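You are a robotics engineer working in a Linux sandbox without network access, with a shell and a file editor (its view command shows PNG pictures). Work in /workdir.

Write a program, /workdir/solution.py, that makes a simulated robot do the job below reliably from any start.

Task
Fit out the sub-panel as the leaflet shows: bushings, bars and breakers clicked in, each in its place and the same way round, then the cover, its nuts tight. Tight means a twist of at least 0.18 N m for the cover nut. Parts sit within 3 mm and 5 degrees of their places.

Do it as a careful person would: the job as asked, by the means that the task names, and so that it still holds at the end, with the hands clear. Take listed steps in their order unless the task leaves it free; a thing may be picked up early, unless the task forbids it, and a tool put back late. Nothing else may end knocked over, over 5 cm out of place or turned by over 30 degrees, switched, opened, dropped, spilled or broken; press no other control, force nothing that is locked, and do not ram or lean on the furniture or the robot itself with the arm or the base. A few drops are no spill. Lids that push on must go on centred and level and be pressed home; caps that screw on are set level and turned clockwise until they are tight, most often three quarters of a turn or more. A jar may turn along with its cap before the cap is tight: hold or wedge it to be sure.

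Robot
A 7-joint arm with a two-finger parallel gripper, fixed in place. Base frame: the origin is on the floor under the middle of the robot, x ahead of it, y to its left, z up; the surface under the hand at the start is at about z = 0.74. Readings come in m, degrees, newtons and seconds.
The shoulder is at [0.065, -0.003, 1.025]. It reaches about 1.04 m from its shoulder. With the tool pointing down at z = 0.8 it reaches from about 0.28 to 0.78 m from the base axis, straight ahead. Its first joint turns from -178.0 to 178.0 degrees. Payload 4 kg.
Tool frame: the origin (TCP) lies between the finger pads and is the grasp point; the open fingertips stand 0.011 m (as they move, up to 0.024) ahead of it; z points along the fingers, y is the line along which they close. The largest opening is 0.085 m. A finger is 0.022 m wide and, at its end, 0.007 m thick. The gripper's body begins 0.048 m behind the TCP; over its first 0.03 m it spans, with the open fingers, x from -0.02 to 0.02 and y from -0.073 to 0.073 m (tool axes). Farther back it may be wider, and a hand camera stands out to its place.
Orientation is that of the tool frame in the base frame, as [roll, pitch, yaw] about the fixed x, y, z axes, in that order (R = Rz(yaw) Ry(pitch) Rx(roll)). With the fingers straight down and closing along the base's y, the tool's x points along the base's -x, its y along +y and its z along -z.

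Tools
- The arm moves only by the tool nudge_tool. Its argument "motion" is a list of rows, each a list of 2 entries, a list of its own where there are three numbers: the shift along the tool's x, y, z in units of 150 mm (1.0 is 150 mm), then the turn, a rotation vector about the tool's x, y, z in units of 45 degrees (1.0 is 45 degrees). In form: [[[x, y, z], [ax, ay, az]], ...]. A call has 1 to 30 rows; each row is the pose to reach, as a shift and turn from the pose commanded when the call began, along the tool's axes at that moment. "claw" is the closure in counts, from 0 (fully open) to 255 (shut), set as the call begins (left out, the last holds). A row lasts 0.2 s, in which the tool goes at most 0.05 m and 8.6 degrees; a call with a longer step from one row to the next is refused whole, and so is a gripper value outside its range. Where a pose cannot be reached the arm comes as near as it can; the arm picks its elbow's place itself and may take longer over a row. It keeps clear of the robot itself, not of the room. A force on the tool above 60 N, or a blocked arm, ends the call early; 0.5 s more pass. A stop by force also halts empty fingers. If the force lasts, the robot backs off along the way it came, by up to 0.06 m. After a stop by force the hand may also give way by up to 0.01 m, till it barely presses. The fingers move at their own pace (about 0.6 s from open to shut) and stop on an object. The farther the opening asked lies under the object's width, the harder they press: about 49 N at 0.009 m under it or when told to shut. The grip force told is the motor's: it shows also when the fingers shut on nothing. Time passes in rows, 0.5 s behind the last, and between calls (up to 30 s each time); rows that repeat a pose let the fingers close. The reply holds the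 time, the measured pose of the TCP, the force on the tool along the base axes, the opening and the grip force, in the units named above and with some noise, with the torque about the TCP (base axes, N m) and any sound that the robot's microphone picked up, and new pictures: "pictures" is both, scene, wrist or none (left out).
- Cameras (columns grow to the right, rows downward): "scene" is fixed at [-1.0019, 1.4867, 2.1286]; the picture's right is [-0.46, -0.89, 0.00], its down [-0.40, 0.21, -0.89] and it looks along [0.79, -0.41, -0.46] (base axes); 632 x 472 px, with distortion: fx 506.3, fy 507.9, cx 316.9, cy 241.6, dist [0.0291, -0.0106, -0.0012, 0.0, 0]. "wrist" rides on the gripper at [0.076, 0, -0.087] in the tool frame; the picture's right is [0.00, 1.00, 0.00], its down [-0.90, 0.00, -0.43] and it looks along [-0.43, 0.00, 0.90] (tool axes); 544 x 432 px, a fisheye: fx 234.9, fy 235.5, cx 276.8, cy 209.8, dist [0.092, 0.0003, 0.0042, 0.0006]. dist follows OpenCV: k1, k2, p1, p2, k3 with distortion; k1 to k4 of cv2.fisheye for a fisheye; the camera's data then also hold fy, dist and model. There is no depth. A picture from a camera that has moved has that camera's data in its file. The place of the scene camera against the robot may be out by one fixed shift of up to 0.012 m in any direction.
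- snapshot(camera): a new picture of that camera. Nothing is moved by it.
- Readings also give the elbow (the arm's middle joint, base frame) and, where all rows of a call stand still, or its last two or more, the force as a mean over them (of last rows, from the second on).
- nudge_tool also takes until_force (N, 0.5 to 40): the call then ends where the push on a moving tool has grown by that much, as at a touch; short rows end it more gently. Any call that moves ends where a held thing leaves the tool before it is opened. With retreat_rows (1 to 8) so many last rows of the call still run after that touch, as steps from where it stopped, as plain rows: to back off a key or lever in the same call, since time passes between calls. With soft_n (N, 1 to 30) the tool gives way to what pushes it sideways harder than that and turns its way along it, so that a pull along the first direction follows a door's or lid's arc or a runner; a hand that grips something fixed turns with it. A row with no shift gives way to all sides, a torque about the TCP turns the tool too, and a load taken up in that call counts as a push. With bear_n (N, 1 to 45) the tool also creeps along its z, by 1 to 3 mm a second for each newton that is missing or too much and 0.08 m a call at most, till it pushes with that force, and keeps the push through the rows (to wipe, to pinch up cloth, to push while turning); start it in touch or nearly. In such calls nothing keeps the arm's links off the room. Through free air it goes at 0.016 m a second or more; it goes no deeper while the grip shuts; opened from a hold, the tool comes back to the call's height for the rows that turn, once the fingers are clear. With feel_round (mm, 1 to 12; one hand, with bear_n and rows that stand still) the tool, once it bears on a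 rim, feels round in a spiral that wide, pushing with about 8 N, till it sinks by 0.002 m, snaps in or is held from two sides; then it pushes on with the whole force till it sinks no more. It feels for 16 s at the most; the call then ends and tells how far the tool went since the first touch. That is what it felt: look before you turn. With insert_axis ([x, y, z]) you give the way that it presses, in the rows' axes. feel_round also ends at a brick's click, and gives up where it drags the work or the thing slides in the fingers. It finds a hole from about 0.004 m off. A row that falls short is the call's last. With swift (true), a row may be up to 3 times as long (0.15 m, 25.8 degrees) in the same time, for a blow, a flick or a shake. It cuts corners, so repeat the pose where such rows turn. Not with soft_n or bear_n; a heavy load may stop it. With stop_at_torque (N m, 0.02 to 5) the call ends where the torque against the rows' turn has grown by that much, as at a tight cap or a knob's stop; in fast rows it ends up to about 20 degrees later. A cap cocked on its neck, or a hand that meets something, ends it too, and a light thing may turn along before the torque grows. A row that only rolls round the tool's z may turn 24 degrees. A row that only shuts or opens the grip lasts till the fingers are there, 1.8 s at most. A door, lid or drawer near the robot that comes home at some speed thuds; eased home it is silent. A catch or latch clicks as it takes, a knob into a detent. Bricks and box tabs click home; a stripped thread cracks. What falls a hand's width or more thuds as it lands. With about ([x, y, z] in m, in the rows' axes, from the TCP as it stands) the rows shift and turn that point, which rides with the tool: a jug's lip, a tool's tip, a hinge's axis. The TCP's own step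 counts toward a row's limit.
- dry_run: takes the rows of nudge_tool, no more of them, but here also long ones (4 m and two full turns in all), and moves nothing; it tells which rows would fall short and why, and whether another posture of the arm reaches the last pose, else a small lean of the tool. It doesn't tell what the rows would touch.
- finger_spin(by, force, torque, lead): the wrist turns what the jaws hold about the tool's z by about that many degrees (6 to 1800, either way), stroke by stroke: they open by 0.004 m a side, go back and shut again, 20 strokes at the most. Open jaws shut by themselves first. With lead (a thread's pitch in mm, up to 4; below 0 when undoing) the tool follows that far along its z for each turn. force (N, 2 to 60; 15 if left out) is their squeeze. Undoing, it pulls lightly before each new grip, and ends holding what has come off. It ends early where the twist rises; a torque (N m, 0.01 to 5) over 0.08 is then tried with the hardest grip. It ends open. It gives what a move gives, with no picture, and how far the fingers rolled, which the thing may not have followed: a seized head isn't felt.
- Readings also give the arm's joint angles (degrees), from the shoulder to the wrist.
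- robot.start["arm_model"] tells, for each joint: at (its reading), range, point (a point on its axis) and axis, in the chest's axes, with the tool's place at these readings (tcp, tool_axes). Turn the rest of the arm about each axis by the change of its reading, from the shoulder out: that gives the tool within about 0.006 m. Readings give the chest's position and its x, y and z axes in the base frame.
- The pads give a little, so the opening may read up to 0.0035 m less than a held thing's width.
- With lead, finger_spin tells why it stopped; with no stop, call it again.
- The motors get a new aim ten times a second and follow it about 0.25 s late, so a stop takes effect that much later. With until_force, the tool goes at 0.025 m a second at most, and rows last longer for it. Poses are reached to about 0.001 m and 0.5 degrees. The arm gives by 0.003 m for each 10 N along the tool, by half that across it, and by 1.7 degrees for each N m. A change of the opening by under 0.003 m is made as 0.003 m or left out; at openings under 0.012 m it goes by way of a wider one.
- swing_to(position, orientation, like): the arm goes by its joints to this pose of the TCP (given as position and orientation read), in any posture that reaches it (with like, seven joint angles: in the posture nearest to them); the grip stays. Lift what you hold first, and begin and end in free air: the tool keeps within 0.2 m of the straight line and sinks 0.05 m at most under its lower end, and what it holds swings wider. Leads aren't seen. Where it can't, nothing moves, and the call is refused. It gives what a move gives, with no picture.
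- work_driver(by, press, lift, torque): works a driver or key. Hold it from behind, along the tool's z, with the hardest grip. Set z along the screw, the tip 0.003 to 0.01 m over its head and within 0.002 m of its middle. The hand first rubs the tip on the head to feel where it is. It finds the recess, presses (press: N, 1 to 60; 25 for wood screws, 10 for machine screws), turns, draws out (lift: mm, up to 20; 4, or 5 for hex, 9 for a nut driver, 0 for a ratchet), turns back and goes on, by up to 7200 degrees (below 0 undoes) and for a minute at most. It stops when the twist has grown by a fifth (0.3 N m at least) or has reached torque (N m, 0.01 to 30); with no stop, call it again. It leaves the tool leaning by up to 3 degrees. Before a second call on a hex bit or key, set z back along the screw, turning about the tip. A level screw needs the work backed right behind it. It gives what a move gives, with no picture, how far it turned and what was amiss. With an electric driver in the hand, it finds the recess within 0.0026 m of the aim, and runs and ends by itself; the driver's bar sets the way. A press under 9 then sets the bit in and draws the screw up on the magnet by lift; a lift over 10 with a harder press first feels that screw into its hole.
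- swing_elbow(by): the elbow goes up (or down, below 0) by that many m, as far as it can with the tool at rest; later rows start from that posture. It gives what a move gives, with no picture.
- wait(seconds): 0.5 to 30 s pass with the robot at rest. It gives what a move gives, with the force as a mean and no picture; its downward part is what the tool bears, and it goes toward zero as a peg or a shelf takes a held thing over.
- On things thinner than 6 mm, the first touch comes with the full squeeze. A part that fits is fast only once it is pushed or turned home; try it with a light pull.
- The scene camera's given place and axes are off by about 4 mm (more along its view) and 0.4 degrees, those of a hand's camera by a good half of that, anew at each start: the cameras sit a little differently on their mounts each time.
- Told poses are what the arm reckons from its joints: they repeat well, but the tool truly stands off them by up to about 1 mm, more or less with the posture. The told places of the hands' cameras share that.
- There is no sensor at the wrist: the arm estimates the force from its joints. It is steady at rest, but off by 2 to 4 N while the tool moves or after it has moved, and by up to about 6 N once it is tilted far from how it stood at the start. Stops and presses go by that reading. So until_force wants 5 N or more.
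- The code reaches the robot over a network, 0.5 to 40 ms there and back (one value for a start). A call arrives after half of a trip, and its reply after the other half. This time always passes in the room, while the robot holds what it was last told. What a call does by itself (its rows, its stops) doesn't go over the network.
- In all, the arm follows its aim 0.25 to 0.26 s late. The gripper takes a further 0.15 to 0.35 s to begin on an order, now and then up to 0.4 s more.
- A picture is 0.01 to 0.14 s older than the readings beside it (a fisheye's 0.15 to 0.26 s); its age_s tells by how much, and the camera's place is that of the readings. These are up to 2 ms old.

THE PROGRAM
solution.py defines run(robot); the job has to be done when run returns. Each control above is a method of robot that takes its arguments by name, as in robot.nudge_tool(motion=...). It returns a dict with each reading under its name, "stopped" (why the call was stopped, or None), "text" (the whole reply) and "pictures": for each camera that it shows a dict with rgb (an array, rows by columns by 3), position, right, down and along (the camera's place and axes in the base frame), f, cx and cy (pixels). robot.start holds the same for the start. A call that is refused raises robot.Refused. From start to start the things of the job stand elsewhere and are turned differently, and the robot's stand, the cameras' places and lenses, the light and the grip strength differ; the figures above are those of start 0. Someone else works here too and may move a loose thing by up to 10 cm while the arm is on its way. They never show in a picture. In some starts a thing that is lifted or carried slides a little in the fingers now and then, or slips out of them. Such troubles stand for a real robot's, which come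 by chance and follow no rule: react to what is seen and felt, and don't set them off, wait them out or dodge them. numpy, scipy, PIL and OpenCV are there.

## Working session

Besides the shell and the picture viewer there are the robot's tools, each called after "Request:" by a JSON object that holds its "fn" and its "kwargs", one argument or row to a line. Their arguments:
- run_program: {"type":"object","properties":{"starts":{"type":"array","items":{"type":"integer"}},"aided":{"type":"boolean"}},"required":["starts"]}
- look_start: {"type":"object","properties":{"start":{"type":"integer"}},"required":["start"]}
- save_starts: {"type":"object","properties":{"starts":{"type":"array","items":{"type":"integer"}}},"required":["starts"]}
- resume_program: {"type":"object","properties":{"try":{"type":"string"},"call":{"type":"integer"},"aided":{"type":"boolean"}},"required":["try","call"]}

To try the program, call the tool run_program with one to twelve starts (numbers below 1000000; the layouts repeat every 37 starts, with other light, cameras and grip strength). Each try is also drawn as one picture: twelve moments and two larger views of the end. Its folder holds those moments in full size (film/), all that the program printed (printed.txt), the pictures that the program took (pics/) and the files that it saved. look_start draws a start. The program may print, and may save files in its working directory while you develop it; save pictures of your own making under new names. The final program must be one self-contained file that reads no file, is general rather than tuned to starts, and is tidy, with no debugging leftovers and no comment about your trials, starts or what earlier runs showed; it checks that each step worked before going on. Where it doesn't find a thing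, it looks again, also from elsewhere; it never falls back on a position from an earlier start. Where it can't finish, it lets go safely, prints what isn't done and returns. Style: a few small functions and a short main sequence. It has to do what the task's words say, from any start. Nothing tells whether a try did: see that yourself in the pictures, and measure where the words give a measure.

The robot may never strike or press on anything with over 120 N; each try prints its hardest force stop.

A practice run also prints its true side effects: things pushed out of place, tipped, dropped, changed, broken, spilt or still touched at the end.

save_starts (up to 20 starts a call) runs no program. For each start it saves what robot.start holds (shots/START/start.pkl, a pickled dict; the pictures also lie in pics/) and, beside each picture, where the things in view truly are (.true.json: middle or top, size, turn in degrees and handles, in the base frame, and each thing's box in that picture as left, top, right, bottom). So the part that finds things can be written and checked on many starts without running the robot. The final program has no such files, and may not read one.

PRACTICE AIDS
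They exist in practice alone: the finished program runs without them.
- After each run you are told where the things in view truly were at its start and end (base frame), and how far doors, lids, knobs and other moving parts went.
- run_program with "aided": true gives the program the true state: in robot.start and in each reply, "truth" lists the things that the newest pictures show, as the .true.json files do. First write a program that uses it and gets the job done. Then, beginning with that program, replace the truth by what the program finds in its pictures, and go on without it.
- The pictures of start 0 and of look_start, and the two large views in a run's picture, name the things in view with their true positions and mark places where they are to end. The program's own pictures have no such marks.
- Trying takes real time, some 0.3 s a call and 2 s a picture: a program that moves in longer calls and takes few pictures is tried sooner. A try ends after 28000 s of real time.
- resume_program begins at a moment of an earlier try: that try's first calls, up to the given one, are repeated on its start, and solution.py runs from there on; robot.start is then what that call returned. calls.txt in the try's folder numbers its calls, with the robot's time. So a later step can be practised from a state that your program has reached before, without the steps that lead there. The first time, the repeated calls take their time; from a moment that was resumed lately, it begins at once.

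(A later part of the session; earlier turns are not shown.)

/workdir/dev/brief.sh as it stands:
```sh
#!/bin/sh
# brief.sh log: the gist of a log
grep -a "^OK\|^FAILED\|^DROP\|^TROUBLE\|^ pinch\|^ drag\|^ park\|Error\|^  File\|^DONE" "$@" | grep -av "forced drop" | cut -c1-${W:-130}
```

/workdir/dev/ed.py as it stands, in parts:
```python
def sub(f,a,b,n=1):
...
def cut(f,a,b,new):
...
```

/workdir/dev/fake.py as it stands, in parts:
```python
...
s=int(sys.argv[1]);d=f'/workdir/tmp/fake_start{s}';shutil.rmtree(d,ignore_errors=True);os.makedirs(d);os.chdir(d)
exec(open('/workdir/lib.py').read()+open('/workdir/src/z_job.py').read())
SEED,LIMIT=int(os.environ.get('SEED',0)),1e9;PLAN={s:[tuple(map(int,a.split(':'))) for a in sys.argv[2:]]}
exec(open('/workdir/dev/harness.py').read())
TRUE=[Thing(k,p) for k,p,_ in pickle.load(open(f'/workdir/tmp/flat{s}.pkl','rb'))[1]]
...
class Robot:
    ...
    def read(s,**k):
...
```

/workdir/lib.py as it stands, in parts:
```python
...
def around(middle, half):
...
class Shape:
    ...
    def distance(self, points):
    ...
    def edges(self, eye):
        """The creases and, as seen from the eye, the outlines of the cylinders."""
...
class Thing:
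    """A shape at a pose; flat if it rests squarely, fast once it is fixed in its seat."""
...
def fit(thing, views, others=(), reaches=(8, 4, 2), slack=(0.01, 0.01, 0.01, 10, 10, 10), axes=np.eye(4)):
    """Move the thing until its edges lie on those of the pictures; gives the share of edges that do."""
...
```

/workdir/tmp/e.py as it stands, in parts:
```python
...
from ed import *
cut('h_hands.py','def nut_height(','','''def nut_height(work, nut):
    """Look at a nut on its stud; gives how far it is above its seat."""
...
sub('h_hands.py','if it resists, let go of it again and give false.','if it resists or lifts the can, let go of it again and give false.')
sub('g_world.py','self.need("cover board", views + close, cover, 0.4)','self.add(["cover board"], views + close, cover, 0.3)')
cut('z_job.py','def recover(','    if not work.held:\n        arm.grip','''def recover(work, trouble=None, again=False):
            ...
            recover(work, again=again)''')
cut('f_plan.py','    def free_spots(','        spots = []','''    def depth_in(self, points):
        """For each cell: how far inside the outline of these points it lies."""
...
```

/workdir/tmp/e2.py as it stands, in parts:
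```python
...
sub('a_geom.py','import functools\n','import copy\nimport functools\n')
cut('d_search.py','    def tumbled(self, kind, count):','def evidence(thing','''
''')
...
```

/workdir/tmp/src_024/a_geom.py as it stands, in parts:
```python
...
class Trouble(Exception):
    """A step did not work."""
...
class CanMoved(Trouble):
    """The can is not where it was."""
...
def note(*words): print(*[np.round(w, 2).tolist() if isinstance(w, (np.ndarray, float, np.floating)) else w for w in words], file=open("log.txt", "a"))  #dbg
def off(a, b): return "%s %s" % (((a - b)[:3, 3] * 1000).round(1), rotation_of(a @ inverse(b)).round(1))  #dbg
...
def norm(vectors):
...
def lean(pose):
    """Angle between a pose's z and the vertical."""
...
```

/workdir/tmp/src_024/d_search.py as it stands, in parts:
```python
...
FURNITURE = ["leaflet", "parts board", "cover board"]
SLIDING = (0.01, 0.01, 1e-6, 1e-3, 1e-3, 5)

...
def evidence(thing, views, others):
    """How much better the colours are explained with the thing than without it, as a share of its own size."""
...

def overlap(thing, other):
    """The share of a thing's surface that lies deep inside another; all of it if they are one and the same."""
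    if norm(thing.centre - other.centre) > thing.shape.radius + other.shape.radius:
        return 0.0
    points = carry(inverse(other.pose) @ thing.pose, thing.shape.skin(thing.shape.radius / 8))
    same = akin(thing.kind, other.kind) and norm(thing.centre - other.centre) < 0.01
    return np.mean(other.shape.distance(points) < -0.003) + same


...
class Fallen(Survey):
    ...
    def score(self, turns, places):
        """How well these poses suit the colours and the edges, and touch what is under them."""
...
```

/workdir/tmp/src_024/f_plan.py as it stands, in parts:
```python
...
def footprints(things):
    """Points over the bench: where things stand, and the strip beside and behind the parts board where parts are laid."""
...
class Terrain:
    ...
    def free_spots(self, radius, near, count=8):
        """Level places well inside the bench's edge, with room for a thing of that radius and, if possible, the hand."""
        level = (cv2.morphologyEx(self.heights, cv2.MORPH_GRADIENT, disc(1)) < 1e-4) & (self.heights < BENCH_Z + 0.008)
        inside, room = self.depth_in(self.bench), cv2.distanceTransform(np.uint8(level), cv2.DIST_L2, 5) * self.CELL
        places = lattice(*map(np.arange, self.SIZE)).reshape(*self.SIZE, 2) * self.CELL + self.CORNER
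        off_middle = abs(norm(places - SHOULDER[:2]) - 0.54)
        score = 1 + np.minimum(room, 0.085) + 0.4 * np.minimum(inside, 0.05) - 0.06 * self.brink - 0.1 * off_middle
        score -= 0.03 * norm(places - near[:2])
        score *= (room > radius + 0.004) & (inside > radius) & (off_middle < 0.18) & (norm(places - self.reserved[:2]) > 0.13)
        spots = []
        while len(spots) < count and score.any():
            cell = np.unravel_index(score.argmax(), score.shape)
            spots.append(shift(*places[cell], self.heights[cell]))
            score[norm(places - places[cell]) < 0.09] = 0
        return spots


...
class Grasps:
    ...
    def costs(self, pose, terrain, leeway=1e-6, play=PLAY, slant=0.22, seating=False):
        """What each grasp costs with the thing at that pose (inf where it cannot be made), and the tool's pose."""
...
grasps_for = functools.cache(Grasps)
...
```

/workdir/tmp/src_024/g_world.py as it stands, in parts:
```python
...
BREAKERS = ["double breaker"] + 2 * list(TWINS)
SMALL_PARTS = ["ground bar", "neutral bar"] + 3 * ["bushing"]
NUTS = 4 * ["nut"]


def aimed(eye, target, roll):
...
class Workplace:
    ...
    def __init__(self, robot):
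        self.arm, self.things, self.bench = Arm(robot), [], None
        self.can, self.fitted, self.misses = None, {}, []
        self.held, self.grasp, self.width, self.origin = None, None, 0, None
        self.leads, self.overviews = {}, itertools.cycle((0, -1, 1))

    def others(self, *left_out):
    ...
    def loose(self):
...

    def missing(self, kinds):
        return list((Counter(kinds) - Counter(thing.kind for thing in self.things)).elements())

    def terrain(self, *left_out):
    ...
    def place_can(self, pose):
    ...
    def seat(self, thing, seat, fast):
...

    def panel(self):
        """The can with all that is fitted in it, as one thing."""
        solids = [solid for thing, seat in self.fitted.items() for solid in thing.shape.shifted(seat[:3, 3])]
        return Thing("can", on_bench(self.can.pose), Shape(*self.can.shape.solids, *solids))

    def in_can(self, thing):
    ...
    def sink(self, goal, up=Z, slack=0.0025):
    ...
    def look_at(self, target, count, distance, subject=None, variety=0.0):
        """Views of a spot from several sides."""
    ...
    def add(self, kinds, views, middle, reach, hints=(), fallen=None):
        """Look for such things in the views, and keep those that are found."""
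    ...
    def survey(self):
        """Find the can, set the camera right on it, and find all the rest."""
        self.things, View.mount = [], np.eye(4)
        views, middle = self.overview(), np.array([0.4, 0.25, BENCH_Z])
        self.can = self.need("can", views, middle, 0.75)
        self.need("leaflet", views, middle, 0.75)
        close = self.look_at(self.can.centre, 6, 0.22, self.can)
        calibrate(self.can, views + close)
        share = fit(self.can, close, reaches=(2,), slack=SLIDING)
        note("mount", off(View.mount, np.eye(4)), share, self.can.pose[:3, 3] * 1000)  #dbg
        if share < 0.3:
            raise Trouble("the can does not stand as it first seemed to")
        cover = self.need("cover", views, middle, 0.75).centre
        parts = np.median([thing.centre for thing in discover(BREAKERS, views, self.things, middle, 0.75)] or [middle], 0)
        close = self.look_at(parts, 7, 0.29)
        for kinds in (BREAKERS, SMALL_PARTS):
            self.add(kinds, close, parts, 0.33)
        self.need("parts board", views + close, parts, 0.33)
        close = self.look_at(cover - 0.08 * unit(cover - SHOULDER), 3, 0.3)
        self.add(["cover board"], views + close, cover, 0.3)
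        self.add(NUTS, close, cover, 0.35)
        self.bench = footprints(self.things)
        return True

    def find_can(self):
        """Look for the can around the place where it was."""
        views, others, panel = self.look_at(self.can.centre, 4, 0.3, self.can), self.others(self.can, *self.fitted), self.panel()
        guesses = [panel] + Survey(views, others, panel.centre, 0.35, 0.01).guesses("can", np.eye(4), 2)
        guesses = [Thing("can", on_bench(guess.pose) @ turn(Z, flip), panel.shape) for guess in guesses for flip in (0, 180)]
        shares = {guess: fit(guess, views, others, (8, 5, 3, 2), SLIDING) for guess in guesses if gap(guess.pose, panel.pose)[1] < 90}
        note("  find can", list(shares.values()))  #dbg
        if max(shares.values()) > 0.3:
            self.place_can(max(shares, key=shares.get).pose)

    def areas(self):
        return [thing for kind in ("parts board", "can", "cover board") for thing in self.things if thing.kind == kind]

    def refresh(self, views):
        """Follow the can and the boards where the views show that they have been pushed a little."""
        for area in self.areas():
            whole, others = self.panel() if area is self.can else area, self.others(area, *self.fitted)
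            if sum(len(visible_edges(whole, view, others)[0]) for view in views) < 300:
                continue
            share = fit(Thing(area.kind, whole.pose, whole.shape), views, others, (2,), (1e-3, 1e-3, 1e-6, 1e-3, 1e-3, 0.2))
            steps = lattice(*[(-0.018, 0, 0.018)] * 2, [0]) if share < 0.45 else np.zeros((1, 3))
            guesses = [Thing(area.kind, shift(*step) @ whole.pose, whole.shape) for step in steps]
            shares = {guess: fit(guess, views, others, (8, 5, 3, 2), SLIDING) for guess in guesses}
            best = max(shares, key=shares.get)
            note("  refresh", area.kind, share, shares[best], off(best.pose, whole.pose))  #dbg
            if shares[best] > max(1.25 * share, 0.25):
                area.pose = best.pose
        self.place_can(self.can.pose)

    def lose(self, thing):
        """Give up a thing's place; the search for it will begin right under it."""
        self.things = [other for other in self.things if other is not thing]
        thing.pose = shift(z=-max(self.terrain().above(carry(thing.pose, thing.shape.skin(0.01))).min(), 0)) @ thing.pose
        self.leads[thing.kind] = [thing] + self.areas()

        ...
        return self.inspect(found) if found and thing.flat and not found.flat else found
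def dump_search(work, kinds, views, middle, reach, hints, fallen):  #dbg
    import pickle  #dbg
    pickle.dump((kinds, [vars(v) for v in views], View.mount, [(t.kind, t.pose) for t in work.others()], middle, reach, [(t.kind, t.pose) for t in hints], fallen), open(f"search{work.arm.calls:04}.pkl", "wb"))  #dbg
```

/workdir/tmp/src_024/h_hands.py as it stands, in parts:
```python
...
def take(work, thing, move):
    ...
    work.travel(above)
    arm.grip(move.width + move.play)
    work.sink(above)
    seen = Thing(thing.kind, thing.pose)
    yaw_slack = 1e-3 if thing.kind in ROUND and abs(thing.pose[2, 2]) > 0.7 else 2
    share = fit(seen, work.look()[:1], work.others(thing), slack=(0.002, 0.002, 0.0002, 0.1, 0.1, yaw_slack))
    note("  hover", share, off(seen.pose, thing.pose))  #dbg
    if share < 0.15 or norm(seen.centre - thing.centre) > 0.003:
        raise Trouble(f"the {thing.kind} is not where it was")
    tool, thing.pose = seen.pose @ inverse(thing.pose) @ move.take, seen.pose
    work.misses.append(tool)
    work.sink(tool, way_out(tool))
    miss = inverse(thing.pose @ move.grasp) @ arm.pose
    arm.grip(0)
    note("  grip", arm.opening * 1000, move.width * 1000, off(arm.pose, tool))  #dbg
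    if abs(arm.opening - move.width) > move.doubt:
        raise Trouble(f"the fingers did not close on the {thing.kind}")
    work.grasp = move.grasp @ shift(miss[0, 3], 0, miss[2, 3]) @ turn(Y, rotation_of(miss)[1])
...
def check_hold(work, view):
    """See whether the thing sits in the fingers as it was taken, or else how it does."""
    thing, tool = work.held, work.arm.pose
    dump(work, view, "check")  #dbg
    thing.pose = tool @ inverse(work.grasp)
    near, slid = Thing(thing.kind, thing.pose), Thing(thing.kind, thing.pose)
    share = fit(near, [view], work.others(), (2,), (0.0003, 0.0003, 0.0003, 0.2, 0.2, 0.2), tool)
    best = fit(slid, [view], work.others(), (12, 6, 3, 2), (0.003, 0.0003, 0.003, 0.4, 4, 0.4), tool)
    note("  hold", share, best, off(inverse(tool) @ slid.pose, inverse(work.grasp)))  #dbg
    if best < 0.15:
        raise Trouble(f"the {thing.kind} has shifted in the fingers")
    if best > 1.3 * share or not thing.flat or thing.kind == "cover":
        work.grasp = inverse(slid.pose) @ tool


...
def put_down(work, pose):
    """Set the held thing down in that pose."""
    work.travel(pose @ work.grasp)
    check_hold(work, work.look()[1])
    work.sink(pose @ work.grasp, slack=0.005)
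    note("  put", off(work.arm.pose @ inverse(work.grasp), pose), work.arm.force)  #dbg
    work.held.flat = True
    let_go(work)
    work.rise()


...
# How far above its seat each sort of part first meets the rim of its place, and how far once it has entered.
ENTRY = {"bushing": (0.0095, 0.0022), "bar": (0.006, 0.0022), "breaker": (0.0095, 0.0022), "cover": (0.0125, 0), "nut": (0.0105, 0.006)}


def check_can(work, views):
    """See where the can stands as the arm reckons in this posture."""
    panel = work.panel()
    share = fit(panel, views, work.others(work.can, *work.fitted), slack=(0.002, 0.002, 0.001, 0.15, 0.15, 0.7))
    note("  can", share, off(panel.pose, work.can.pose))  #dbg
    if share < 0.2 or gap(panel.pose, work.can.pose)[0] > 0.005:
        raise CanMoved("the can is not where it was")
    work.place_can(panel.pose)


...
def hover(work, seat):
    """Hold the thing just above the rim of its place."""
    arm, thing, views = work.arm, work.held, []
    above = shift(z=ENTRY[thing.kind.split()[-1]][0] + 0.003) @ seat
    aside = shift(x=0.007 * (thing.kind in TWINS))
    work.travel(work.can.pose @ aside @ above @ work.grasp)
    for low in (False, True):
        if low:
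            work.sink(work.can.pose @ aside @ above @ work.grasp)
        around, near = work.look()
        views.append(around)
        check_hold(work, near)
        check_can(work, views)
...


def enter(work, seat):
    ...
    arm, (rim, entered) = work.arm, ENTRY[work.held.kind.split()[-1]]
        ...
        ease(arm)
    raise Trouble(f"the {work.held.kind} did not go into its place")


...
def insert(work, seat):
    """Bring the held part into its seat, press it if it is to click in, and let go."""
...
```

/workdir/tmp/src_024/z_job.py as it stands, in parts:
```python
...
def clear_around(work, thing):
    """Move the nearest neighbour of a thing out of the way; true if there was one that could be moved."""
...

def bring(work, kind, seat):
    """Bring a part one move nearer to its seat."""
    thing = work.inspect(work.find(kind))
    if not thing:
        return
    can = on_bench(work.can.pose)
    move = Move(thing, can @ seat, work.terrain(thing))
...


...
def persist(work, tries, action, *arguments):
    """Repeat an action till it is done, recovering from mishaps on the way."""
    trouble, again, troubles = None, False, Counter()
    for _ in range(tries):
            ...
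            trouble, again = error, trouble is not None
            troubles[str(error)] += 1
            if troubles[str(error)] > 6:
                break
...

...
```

View /workdir/tmp/a.png

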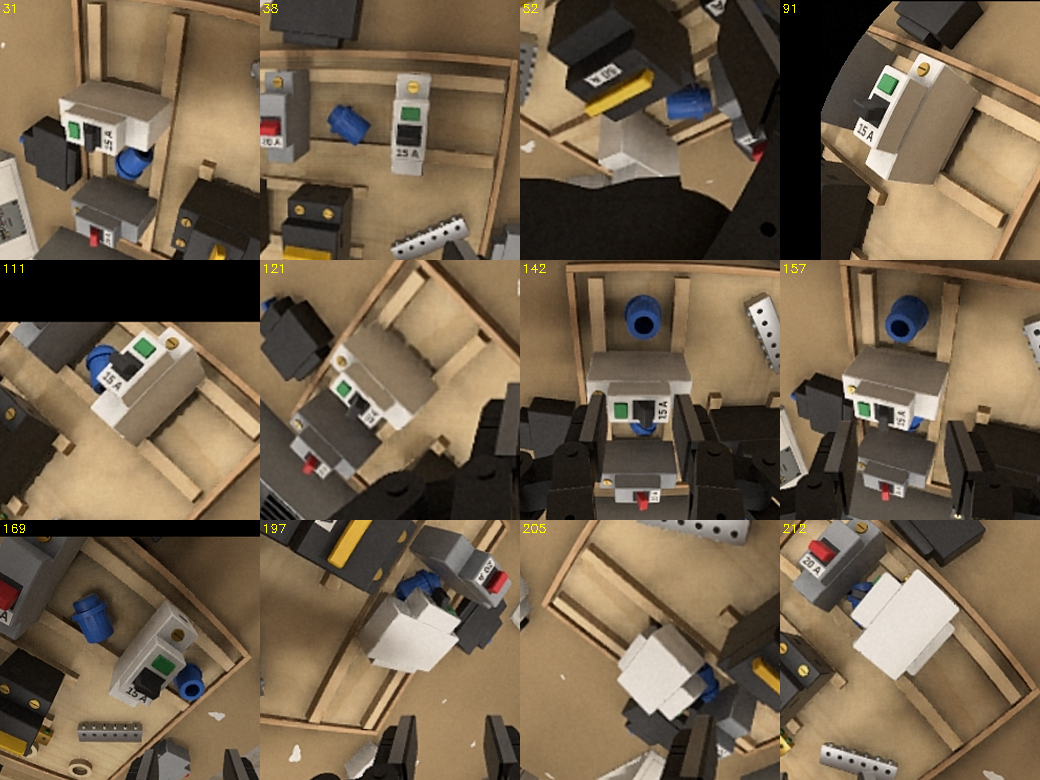

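```bash
cd /workdir; cp -r src tmp/src_024b; grep -a "find can" runs/022_start11/log.txt | head -3; grep -ac "search nut" runs/02[34]_start*/log.txt | grep -v ":0"; grep -ah "  gone" runs/02[2-4]_start*/log.txt | head -20; sed -n 1,60p src/e_arm.py; grep -n "leads\|\.missing\|\.misses\|reserved" dev/*.py | cut -c1-120 | head
```

```text
  find can [np.float64(0.36437152742984913)]
  find can [np.float64(0.20595404303108578), np.float64(0.06387217047798859), np.float64(0.06635252234917292)]
  find can [np.float64(0.2024423765517822), np.float64(0.06421549526372161), np.float64(0.06882765379637104)]
runs/024_start60/log.txt:3
  gone cover 0.05
  gone nut 0.02
  gone nut -0.55
  gone outlet breaker -0.21
  gone arc fault breaker 0.02
  gone lighting breaker -0.34
  gone arc fault breaker 0.01
  gone outlet breaker 0.05
  gone arc fault breaker -0.01
  gone arc fault breaker -0.16
  gone lighting breaker 0.03
  gone arc fault breaker -0.07

# ---------------------------------------------------------------- arm and hand

UPPER_ARM, FOREARM, HAND = 0.4208, 0.3143, 0.3095
FULL_REACH = 0.722
OPEN = 0.085
DOWN = turn(Y, 180)
CAMERA = shift(0.076, 0, -0.087) @ turn(Y, -25.5) @ turn(Z, 90)


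def wrist_of(tools):
    return tools[..., :3, 3] - HAND * tools[..., :3, 2] - SHOULDER


def joints_for(tools):
    """Joint angles for many tool poses, with the elbow up."""
    wrist = wrist_of(tools)
    span = norm(wrist)
    elbow = np.arccos(np.clip((span ** 2 - UPPER_ARM ** 2 - FOREARM ** 2) / (2 * UPPER_ARM * FOREARM), -1, 1))
    swing = np.arctan2(wrist[:, 1], wrist[:, 0])
    lift = np.arccos(wrist[:, 2] / span) - np.arctan2(FOREARM * np.sin(elbow), UPPER_ARM + FOREARM * np.cos(elbow))
    hand = Rotation.from_euler("ZY", np.c_[swing, lift + elbow]).inv().as_matrix() @ tools[:, :3, :3] * (-1, -1, 1)
    return np.degrees(np.c_[swing, lift, 0 * lift, elbow, -np.arctan2(hand[:, 1, 2], hand[:, 0, 2]),
                            np.arccos(np.clip(hand[:, 2, 2], -1, 1)), -np.arctan2(hand[:, 2, 1], -hand[:, 2, 0])])


def tool_for(joints):
    swing, lift, _, elbow, roll, bend, spin = joints
    return (shift(*SHOULDER) @ turn(Z, swing) @ turn(Y, lift) @ shift(z=UPPER_ARM) @ turn(Y, elbow) @ shift(z=FOREARM)
            @ turn(Z, -roll) @ turn(Y, bend) @ shift(z=HAND) @ turn(Z, 180 - spin))


def reachable(tools):
    swing, _, _, elbow, roll, bend, spin = joints_for(tools).T
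    return ((norm(wrist_of(tools)) < FULL_REACH) & (abs(swing) < 150) & (elbow < 138) & (abs(roll) < 110)
            & (bend > 14) & (bend < 112) & (abs(spin) < 152))


def tip_depth(opening):
    """How far the fingertips stand ahead of the tool's origin."""
    return np.sqrt(0.0575 ** 2 - (opening / 2 - 0.0057) ** 2) - 0.0332


def hand_blocks(opening):
    """The corners of convex blocks that enclose pads, fingers, palm, camera and wrist, in the tool frame."""
    half, tip = opening / 2, tip_depth(opening)
    rings = [(0.011, half, half + 0.0075, tip), (0.011, half, half + 0.009, tip - 0.018),
             (0.0135, half, half + 0.016, tip - 0.0375), (0.0195, half, half + 0.031, tip - 0.045),
             (0.0195, 0.005, 0.062 + half * 0.3, -0.068), (0.0195, 0.005, 0.062 + half * 0.3, -0.095)]
    rings = [lattice((-x, x), (inner, outer), [z]) for x, inner, outer, z in rings]
    blocks = [np.vstack(pair) * (1, side, 1) for pair in itertools.pairwise(rings) for side in (-1, 1)]
    return blocks + [lattice((-0.032, 0.032), (-0.042, 0.042), (-0.063, -0.14)),
                     lattice((0.03, 0.095), (-0.025, 0.025), (-0.08, -0.13)),
                     lattice((-0.045, 0.045), (-0.045, 0.045), (-0.125, -0.36))]


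def between(start, end, step=0.045, angle=8.0):
    """Poses on the straight way from one pose to another, without the first."""
    distance, degrees = gap(start, end)
    shares = spread(0, 1, 1 / max(distance / step, degrees / angle, 1))[1:]
dev/d7.py:3:w=state(run,step); w.leads={}
```

```bash
cd /workdir; grep -a -B6 -A12 "search nut" runs/024_start60/log.txt | cut -c1-130 | head -50; grep -n "class .*Trouble\|class CanMoved\|class FellShort\|MISHAPS =" -A2 src/*.py | head -30; cat dev/ed.py
```

```text
  can 0.47 [-0.   0.1  0.1] [ 0. -0. -0.]
  aligned [ 0.  -0.1 15.8] [ 0.1  0.1 -0.1]
  entered [-0.3  0.3  0.6] [ 0.1 -0.1 -0.2] [-0.08, -0.35, -1.2]
  pressed False [ 0.2 -0.3  1.9] [ 0.1  0.1 -0.1] [-0.5, -0.47, -2.32]
  cover 0.63 [-0.9  0.1  1. ] [ 0.   0.2 -0.3]
STEP 13 call 684 t 1549.8
  search nut [618.28, 261.13, 747.75]
  refresh parts board 0.27 0.57 [-3.7 -5.5 -0. ] [-0.   0.  -1.1]
  refresh can 0.52 0.52 [-1.   0.5  0. ] [-0.  -0.  -0.1]
  fallen nut [351.06, 175.63, 745.74] False [0.28, 0.03, 0.62, 1.0]
  search nut [471.64, 485.89, 780.5]
  refresh parts board 0.58 0.58 [ 0.5 -0.4 -0. ] [-0.  0. -0.]
  refresh can 0.58 0.58 [-0.7  0.6 -0. ] [-0.   0.  -0.2]
  refresh cover board 0.45 0.45 [-0.6  0.3 -0. ] [-0.  -0.   0.2]
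  fallen nut [279.83, 313.8, 747.58] False [0.21, 0.05, 0.18, 1.0]
  search nut [247.74, 696.93, 749.0]
  refresh parts board 0.64 0.62 [-0.   1.3 -0. ] [0.  0.  0.4]
  refresh can 0.64 0.64 [0.1 0.3 0. ] [ 0.   0.  -0.2]
  refresh cover board 0.56 0.56 [-0.  0. -0.] [-0.   0.   0.1]
  fallen nut [93.78, 656.01, 753.02] True [0.58, 0.18, 0.43, 1.0]
  found nut [93.69, 656.21, 753.4] lean 0.0 True share 0.59 gain 0.43
  found nut [227.81, 540.81, 753.39] lean 0.0 True share 0.71 gain 0.53
  inspected [ 0.1  0.3 -0.1] [ 0.  0. -0.]
 move nut call 722 t 1670.7 cost 0.43 True w 26.0 tilt 0.0 0.0 9.5 [329.21, 489.3, 846.03]
  hover 0.58 [ 0.9 -0.  -0. ] [-0.  0. -0.]
  grip 26.0 26.0 [-0.3  0.5 -0.1] [-0.2 -0.1 -0. ]
  hold 0.62 0.72 [ 1.1 -0.1 -0.1] [ 0.   6.1 -0. ]
  can 0.54 [-0.4  0.1  1.2] [-0.1  0.3 -0.1]
src/a_geom.py:25:class Trouble(Exception):
src/a_geom.py-26-    """A step did not work."""
src/a_geom.py-27-
--
src/a_geom.py:29:class FellShort(Trouble):
src/a_geom.py-30-    """The arm could not take a pose in free air."""
src/a_geom.py-31-
--
src/a_geom.py:33:class CanMoved(Trouble):
src/a_geom.py-34-    """The can is not where it was."""
src/a_geom.py-35-
--
src/a_geom.py:37:MISHAPS = Trouble, ValueError, IndexError, cv2.error
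src/a_geom.py-38-
src/a_geom.py-39-
def sub(f,a,b,n=1):
    f='/workdir/src/'+f;s=open(f).read();assert s.count(a)>=1,(f,a);open(f,'w').write(s.replace(a,b) if n==0 else s.replace(a,b,n))
def cut(f,a,b,new):
    f='/workdir/src/'+f;s=open(f).read();i=s.index(a);j=s.index(b,i) if b else len(s);open(f,'w').write(s[:i]+new+s[j:])
```

```bash
cd /workdir; cat > tmp/e1.py <<'E'
import sys;sys.path.insert(0,'/workdir/dev')
from ed import *
# leaflet edges are no parts
sub('d_search.py','''    """The share of a thing's surface that lies deep inside another; all of it if they are one and the same."""''',
'''    """The share of a thing's surface that lies deep inside another or on the leaflet's stand; all if they are the same."""''')
sub('d_search.py','''    return np.mean(other.shape.distance(points) < -0.003) + same''',
'''    margin = 0.012 if other.kind == "leaflet" and "bar" in thing.kind else -0.003
    return np.mean(other.shape.distance(points) < margin) + same''')
sub('d_search.py','''def overlap(thing, other):''','''def has_gone(thing, views, others):
    """Whether the views show much of a thing's place, but neither its colours nor its edges."""
    gain, size = evidence(thing, views, others)
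    if gain > 0.05 * size or size < thing.shape.radius ** 2:
        return False
    note("  gone?", thing.kind, gain / size, fit(Thing(thing.kind, thing.pose), views, others, (2,), STILL))  #dbg
    return fit(Thing(thing.kind, thing.pose), views, others, (2,), STILL) < 0.2


def overlap(thing, other):''')
sub('d_search.py','''SLIDING = (0.01, 0.01, 1e-6, 1e-3, 1e-3, 5)''','''SLIDING, STILL = (0.01, 0.01, 1e-6, 1e-3, 1e-3, 5), (0.0003, 0.0003, 0.0003, 0.2, 0.2, 0.2)''')
sub('h_hands.py','(2,), (0.0003, 0.0003, 0.0003, 0.2, 0.2, 0.2), tool)','(2,), STILL, tool)')
# world
sub('g_world.py','''NUTS = 4 * ["nut"]
''','''NUTS = 4 * ["nut"]
GROUPS = (BREAKERS, SMALL_PARTS, ["cover"], NUTS)
''')
sub('g_world.py','''        self.can, self.fitted, self.misses = None, {}, []''','''        self.can, self.fitted, self.misses, self.troubles = None, {}, [], []''')
sub('g_world.py','''        self.leads, self.overviews = {}, itertools.cycle((0, -1, 1))''','''        self.leads, self.last_seen, self.overviews = {}, {}, itertools.cycle((0, -1, 1))''')
sub('g_world.py','''    def missing(self, kinds):
        return list(''','''    def missing(self, kinds=sum(GROUPS, [])):
        return list(''')
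sub('g_world.py','''    def panel(self):''','''    def doubt(self, trouble):
        """Raise what one picture suggests, unless a closer look has just belied that twice running."""
        if self.troubles[-2:] != [str(trouble)] * 2:
            raise trouble

    def panel(self):''')
sub('g_world.py','''        self.bench = footprints(self.things)
''','''        self.bench = footprints(self.things)
        self.leads = {kind: self.areas(kind)[:1] for kind in self.missing()}
''')
sub('g_world.py','if max(shares.values()) > 0.3:','if max(shares.values()) > 0.18:')
cut('g_world.py','    def areas(self):','    def refresh','''    def areas(self, kind=None):
        """The boards and the can, beginning where that kind of part is laid out."""
        order = ("parts board", "can", "cover board")[::-1 if kind in ("cover", "nut") else 1]
        return [thing for area in order for thing in self.things if thing.kind == area]

''')
cut('g_world.py','        self.leads[thing.kind] = [thing] + self.areas()','def dump_search','''        self.leads[thing.kind], self.last_seen[thing.kind] = [thing] + self.areas(thing.kind), thing

    def search(self, kind):
        """Follow the leads till all things of that kind are accounted for."""
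        group, leads = next(kinds for kinds in GROUPS if kind in kinds), self.leads.setdefault(kind, self.areas(kind))
        while leads and kind in self.missing():
            note("  search", kind, leads[0].centre * 1000)  #dbg
            views, lead = self.look_at(leads[0].centre, 5, 0.27, variety=0.5), leads.pop(0)
            self.refresh(views)
            self.add(self.missing(group), views, lead.centre, 0.33, [lead] * (lead.kind == kind), kind)

    def find(self, kind):
        """The handiest loose thing of that kind, or None. Whatever is missing is looked for first."""
        for wanted in self.missing():
            self.search(wanted)
        known = [thing for thing in self.loose() if thing.kind == kind]
        return known[0] if len(known) == 1 else min(known, default=None, key=lambda thing: (
            not self.in_can(thing), 5 * (lean(thing.pose) > 45) + grasps_for(kind).costs(thing.pose, self.terrain(thing), leeway=14)[0].min()))

    def inspect(self, thing):
        """Look closely at a thing and its neighbours; gives the thing as it is found now, or None."""
        middle, askew = thing.centre, not thing.flat and (thing.kind != "cover" or self.in_can(thing))
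        views = self.look_at(middle, 4 if askew else 2, max(0.2, 1.5 * thing.shape.radius), thing, 0.5 * askew)
        gone = [other for other in self.loose()
                if other is thing or norm(other.centre - middle) < 0.17 and has_gone(other, views, self.others(other))]
        self.things = [other for other in self.things if other not in gone]
        reach = 0.12 + thing.shape.radius + 0.1 * (len(gone) > 1)
        found = self.add([other.kind for other in gone], views, middle, reach, [thing], thing.kind if askew else None)
        for other in gone:
            if Counter(new.kind for new in found)[other.kind] < Counter(old.kind for old in gone)[other.kind]:
                self.lose(other)
                self.search(other.kind)
        found = min((other for other in found if other.kind == thing.kind), key=lambda other: norm(other.centre - middle), default=None)
        if found: note("  inspected", off(found.pose, thing.pose))  #dbg
        return self.inspect(found) if found and thing.flat and not found.flat else found
''')
# plan
sub('f_plan.py','''        score *= (room > radius + 0.004) & (inside > radius) & (off_middle < 0.18) & (norm(places - self.reserved[:2]) > 0.13)
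''','''        score *= (room > radius + 0.004) & (inside > radius) & (off_middle < 0.18) & (norm(places - self.reserved[:2]) > 0.13)
        for miss in self.misses:
            score[norm(places - miss[:2, 3]) < 0.04 + radius] = 0
''')
# hands
sub('h_hands.py','''        raise Trouble(f"the {thing.kind} is not where it was")
''','''        work.doubt(Trouble(f"the {thing.kind} is not where it was"))
''')
sub('h_hands.py','''        raise Trouble(f"the {thing.kind} has shifted in the fingers")
    if best''','''        work.doubt(Trouble(f"the {thing.kind} has shifted in the fingers"))
    elif best''')
sub('h_hands.py','''    work.sink(pose @ work.grasp, slack=0.005)
''','''    work.misses.append(pose @ work.grasp)
    work.sink(pose @ work.grasp, slack=0.005)
    work.misses.pop()
''')
sub('h_hands.py','''        raise CanMoved("the can is not where it was")
    work.place_can(panel.pose)''','''        work.doubt(CanMoved("the can is not where it was"))
    else:
        work.place_can(panel.pose)''')
sub('h_hands.py','''        views.append(around)
''','''        around.balance *= SHADE if thing.kind == "cover" else 1
        views.append(around)
''')
sub('h_hands.py','''"nut": (0.0105, 0.006)}
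''','''"nut": (0.0105, 0.006)}
SHADE = 1.6  # So much darker is the can under the cover.
''')
sub('h_hands.py','raise Trouble(f"the {work.held.kind} did not go into its place")','raise CanMoved(f"the {work.held.kind} did not go into its place")')
sub('a_geom.py','"""The can is not where it was."""','"""The can may not be where it was."""')
# job
sub('z_job.py','''def bring(work, kind, seat):
    """Bring a part one move nearer to its seat."""
    thing = work.inspect(work.find(kind))
    if not thing:
        return
''','''def uncover(work, kind):
    """Move away what may hide a part where it was last seen, and have the search begin anew."""
    del work.leads[kind]
    if kind in work.last_seen:
        clear_around(work, work.last_seen[kind])
        work.lose(work.last_seen[kind])


def bring(work, kind, seat):
    """Bring a part one move nearer to its seat."""
    thing = work.find(kind)
    if not thing:
        uncover(work, kind)
        raise Trouble(f"no {kind} was found")
    thing = work.inspect(thing)
    if not thing:
        return
''')
sub('z_job.py','''    trouble, again, troubles = None, False, Counter()''','''    trouble, again, work.troubles = None, False, []''')
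sub('z_job.py','''            troubles[str(error)] += 1
            if troubles[str(error)] > 6:''','''            work.troubles.append(str(error))
            if work.troubles.count(str(error)) > 6:''')
E
python3 tmp/e1.py; ./build.sh; cat build.sh; cat dev/fake.py | head -70
```

```text
#!/bin/sh
# build.sh [extra.py]: concatenate the sources into solution.py (extra replaces the job)
cd /workdir
cat src/[a-y]_*.py > lib.py
if [ -n "$1" ]; then cat lib.py "$@" > solution.py; else cat lib.py src/z_*.py > solution.py; fi
# crude kinematic stand-in for the robot, to smoke-test control flow offline: fake.py layout step:drops ...
import sys,os,pickle,json,time,shutil
s=int(sys.argv[1]);d=f'/workdir/tmp/fake_start{s}';shutil.rmtree(d,ignore_errors=True);os.makedirs(d);os.chdir(d)
exec(open('/workdir/lib.py').read()+open('/workdir/src/z_job.py').read())
SEED,LIMIT=int(os.environ.get('SEED',0)),1e9;PLAN={s:[tuple(map(int,a.split(':'))) for a in sys.argv[2:]]}
exec(open('/workdir/dev/harness.py').read())
TRUE=[Thing(k,p) for k,p,_ in pickle.load(open(f'/workdir/tmp/flat{s}.pkl','rb'))[1]]
CAM=dict(f=234.9,fy=235.5,cx=276.8,cy=209.8,dist=[0.092,0.0003,0.0042,0.0006])
rng=np.random.default_rng(SEED)
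def render(tool,things):
    c=tool@CAMERA;p=dict(CAM,position=c[:3,3],right=c[:3,0],down=c[:3,1],along=c[:3,2],rgb=np.zeros((432,544,3),np.uint8))
    m,View.mount=View.mount,np.eye(4);v=View(p);rays=v.rays(lattice(np.arange(432.),np.arange(544.))[:,::-1]);View.mount=m
    depth,paint=np.full(len(rays),np.inf),np.full(len(rays),0);shade=np.zeros(len(rays))
    for t in things:
        to=t.centre-c[:3,3];near=np.flatnonzero(to@to-np.maximum(rays@to,0)**2<t.shape.radius**2)
        if len(near):
            dd,so,fa=t.cast(c[:3,3],rays[near]);n=dd<depth[near];depth[near[n]]=dd[n];paint[near[n]]=t.shape.paint[so[n]];shade[near[n]]=np.array([-.2,0,.2])[fa[n]]+.08*(so[n]%3-1)
    f=PAINT_MEAN[paint];l=np.exp(f[:,0]+shade);o=np.c_[l-.07,f[:,1]*l,f[:,2]*l]
    p['rgb']=cv2.GaussianBlur(np.clip(o@np.linalg.inv(TO_OPPONENT)*140+rng.normal(0,2,(len(o),3)),0,255).astype(np.uint8).reshape(432,544,3),(0,0),.7);return p
def settle_thing(t,others):
    T=Terrain(others);S=t.shape;P=S.skin(max(.003,S.radius/25))-S.centre;R=Rotation.from_matrix(t.pose[:3,:3]);xy=t.centre[:2]
    def h(R,xy):
        Q=R.apply(P);Q[:,:2]+=xy;return (T.heights.take(T.cells(Q))-Q[:,2]).max()
    z=h(R,xy);bad=0
    if t.centre[2]-z>.01 and t.kind!='cover': R=Rotation.from_rotvec(rng.normal(0,.7,3))*R;z=h(R,xy)
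    for i in range(3000):
        R2=Rotation.from_rotvec(rng.normal(0,.035 if bad<150 else .01,3))*R;xy2=xy+rng.normal(0,.001,2);z2=h(R2,xy2)
        if z2<z-2e-5-.1*norm(xy2-xy): R,xy,z,bad=R2,xy2,z2,0
        else: bad+=1
        if bad>300: break
    t.pose=shift(*xy,z)@turn(R.as_rotvec(degrees=True))@shift(*-S.centre);note('   TRUE',t.kind,t.centre*1000,lean(t.pose))
class Robot:
    class Refused(Exception): pass
    def __init__(s): s.tool=shift(.2775,.3963,.9924)@DOWN@turn(Z,180)@turn(Z,180);s.w=.085;s.held=None;s.t=0;s.start=s.read()
    def read(s,**k):
        s.t+=1;j=joints_for(s.tool[None])[0]
        if s.held: s.held.pose=s.tool@s.rel
        return dict(t=s.t,position=s.tool[:3,3].copy(),orientation=Rotation.from_matrix(s.tool[:3,:3]).as_euler('xyz',degrees=True),force=[0,0,0],torque=[0,0,0],width=s.w,stopped=None,elbow=SHOULDER+Z*.4,**{'joint angles':j},**k)
    def swing_to(s,position,orientation,like): s.tool=shift(*position);s.tool[:3,:3]=Rotation.from_euler('xyz',orientation,degrees=True).as_matrix();return s.read()
    def nudge_tool(s,motion,claw=None,pictures=None,bear_n=None,**k):
        M=np.array(motion);P=[np.eye(4)]+[shift(*m[0]*.15)@turn(m[1]*45) for m in M]
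        if len(M)>30 or any(d>.0501 or a>8.61 for d,a in itertools.starmap(gap,itertools.pairwise(P))): raise s.Refused('rows')
        if claw is not None:
            w=.085*(1-claw/255)
            if w>s.w and s.held:
                t,s.held=s.held,None
                if not getattr(t,'seated',0): settle_thing(t,[o for o in TRUE if o is not t])
            if w<s.w and not s.held:
                for t in TRUE:
                    if t.kind.split()[-1] in HOLDS:
                        q=carry(inverse(s.tool)@t.pose,t.shape.skin(.002));q=q[(abs(q[:,0])<.011)&(q[:,2]<tip_depth(min(s.w,.08)))&(q[:,2]>-.03)&(abs(q[:,1])<s.w/2+.007)]
                        if len(q) and abs(q[:,1]).max()<s.w/2+.001 and np.ptp(q[:,1])>w: s.held,s.rel,s.w=t,shift(y=-(q[:,1].max()+q[:,1].min())/2)@inverse(s.tool)@t.pose,np.ptp(q[:,1])-.001;t.seated=0;break
            if not s.held: s.w=w
        if k.get('until_force')==15:
            t=min(TRUE[1:],key=lambda t:norm(t.centre-s.tool[:3,3]-.024*s.tool[:3,2]));t.pose=shift(*(s.tool@P[-1]-s.tool)[:3,3],)@t.pose;settle_thing(t,[o for o in TRUE if o is not t])
        s.tool=s.tool@P[-1];r=s.read()
        if bear_n and s.held and bear_n>3:
            seat=min((TRUE[0].pose@shift(*np.divide(p,1000)) for k,p,_ in STEPS if k==s.held.kind),key=lambda p:gap(p,s.held.pose)[0])
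            if norm((seat-s.held.pose)[:2,3])<.002: s.tool=shift(z=(seat-s.held.pose)[2,3])@s.tool;s.held.seated=1;r=s.read(heard='snap')
        if pictures: r['pictures']={'wrist':render(s.tool,TRUE)}
        return r
def quick_survey(work):
    work.things=[Thing(t.kind,t.pose.copy()) for t in TRUE];work.can=work.things[0]
    for t in work.things: t.flat=True
    work.bench=footprints(work.things);return True
Workplace.survey=quick_survey
run(Robot())
```

```bash
cd /workdir; OMP_NUM_THREADS=1 python3 dev/c14.py | awk '$0!~/merit 0 /'; (time OMP_NUM_THREADS=1 timeout 560 python3 dev/fake.py 9 5:1 0:1 > tmp/f.log 2>&1); W=100 dev/brief.sh tmp/fake_start9/log.txt | head -30; tail -5 tmp/f.log
```

```text
true score 0.72460234 max 0.8359995
[ 537. -256.  757.] 0 merit 3.3 share 0.46 gain 0.17 size 92.7
[ 537. -256.  757.] 0 merit 3.3 share 0.46 gain 0.17 size 92.7
true score 0.31734407 max 0.5025777
DROP any double breaker call 15 [-87.0, -269.0, 127.0] 
OK 5 real 50 cpu 50
DROP any bushing call 86 [-35.0, -491.0, 55.0] snap
OK 0 real 105 cpu 104
real	1m45.329s
user	1m43.716s
sys	0m0.822s
```

```bash
cd /workdir; ./build.sh; rm -rf tmp/src_025; cp -r src tmp/src_025; python3 -c "import ast;ast.parse(open('solution.py').read())"
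```

```text
(no output)
```

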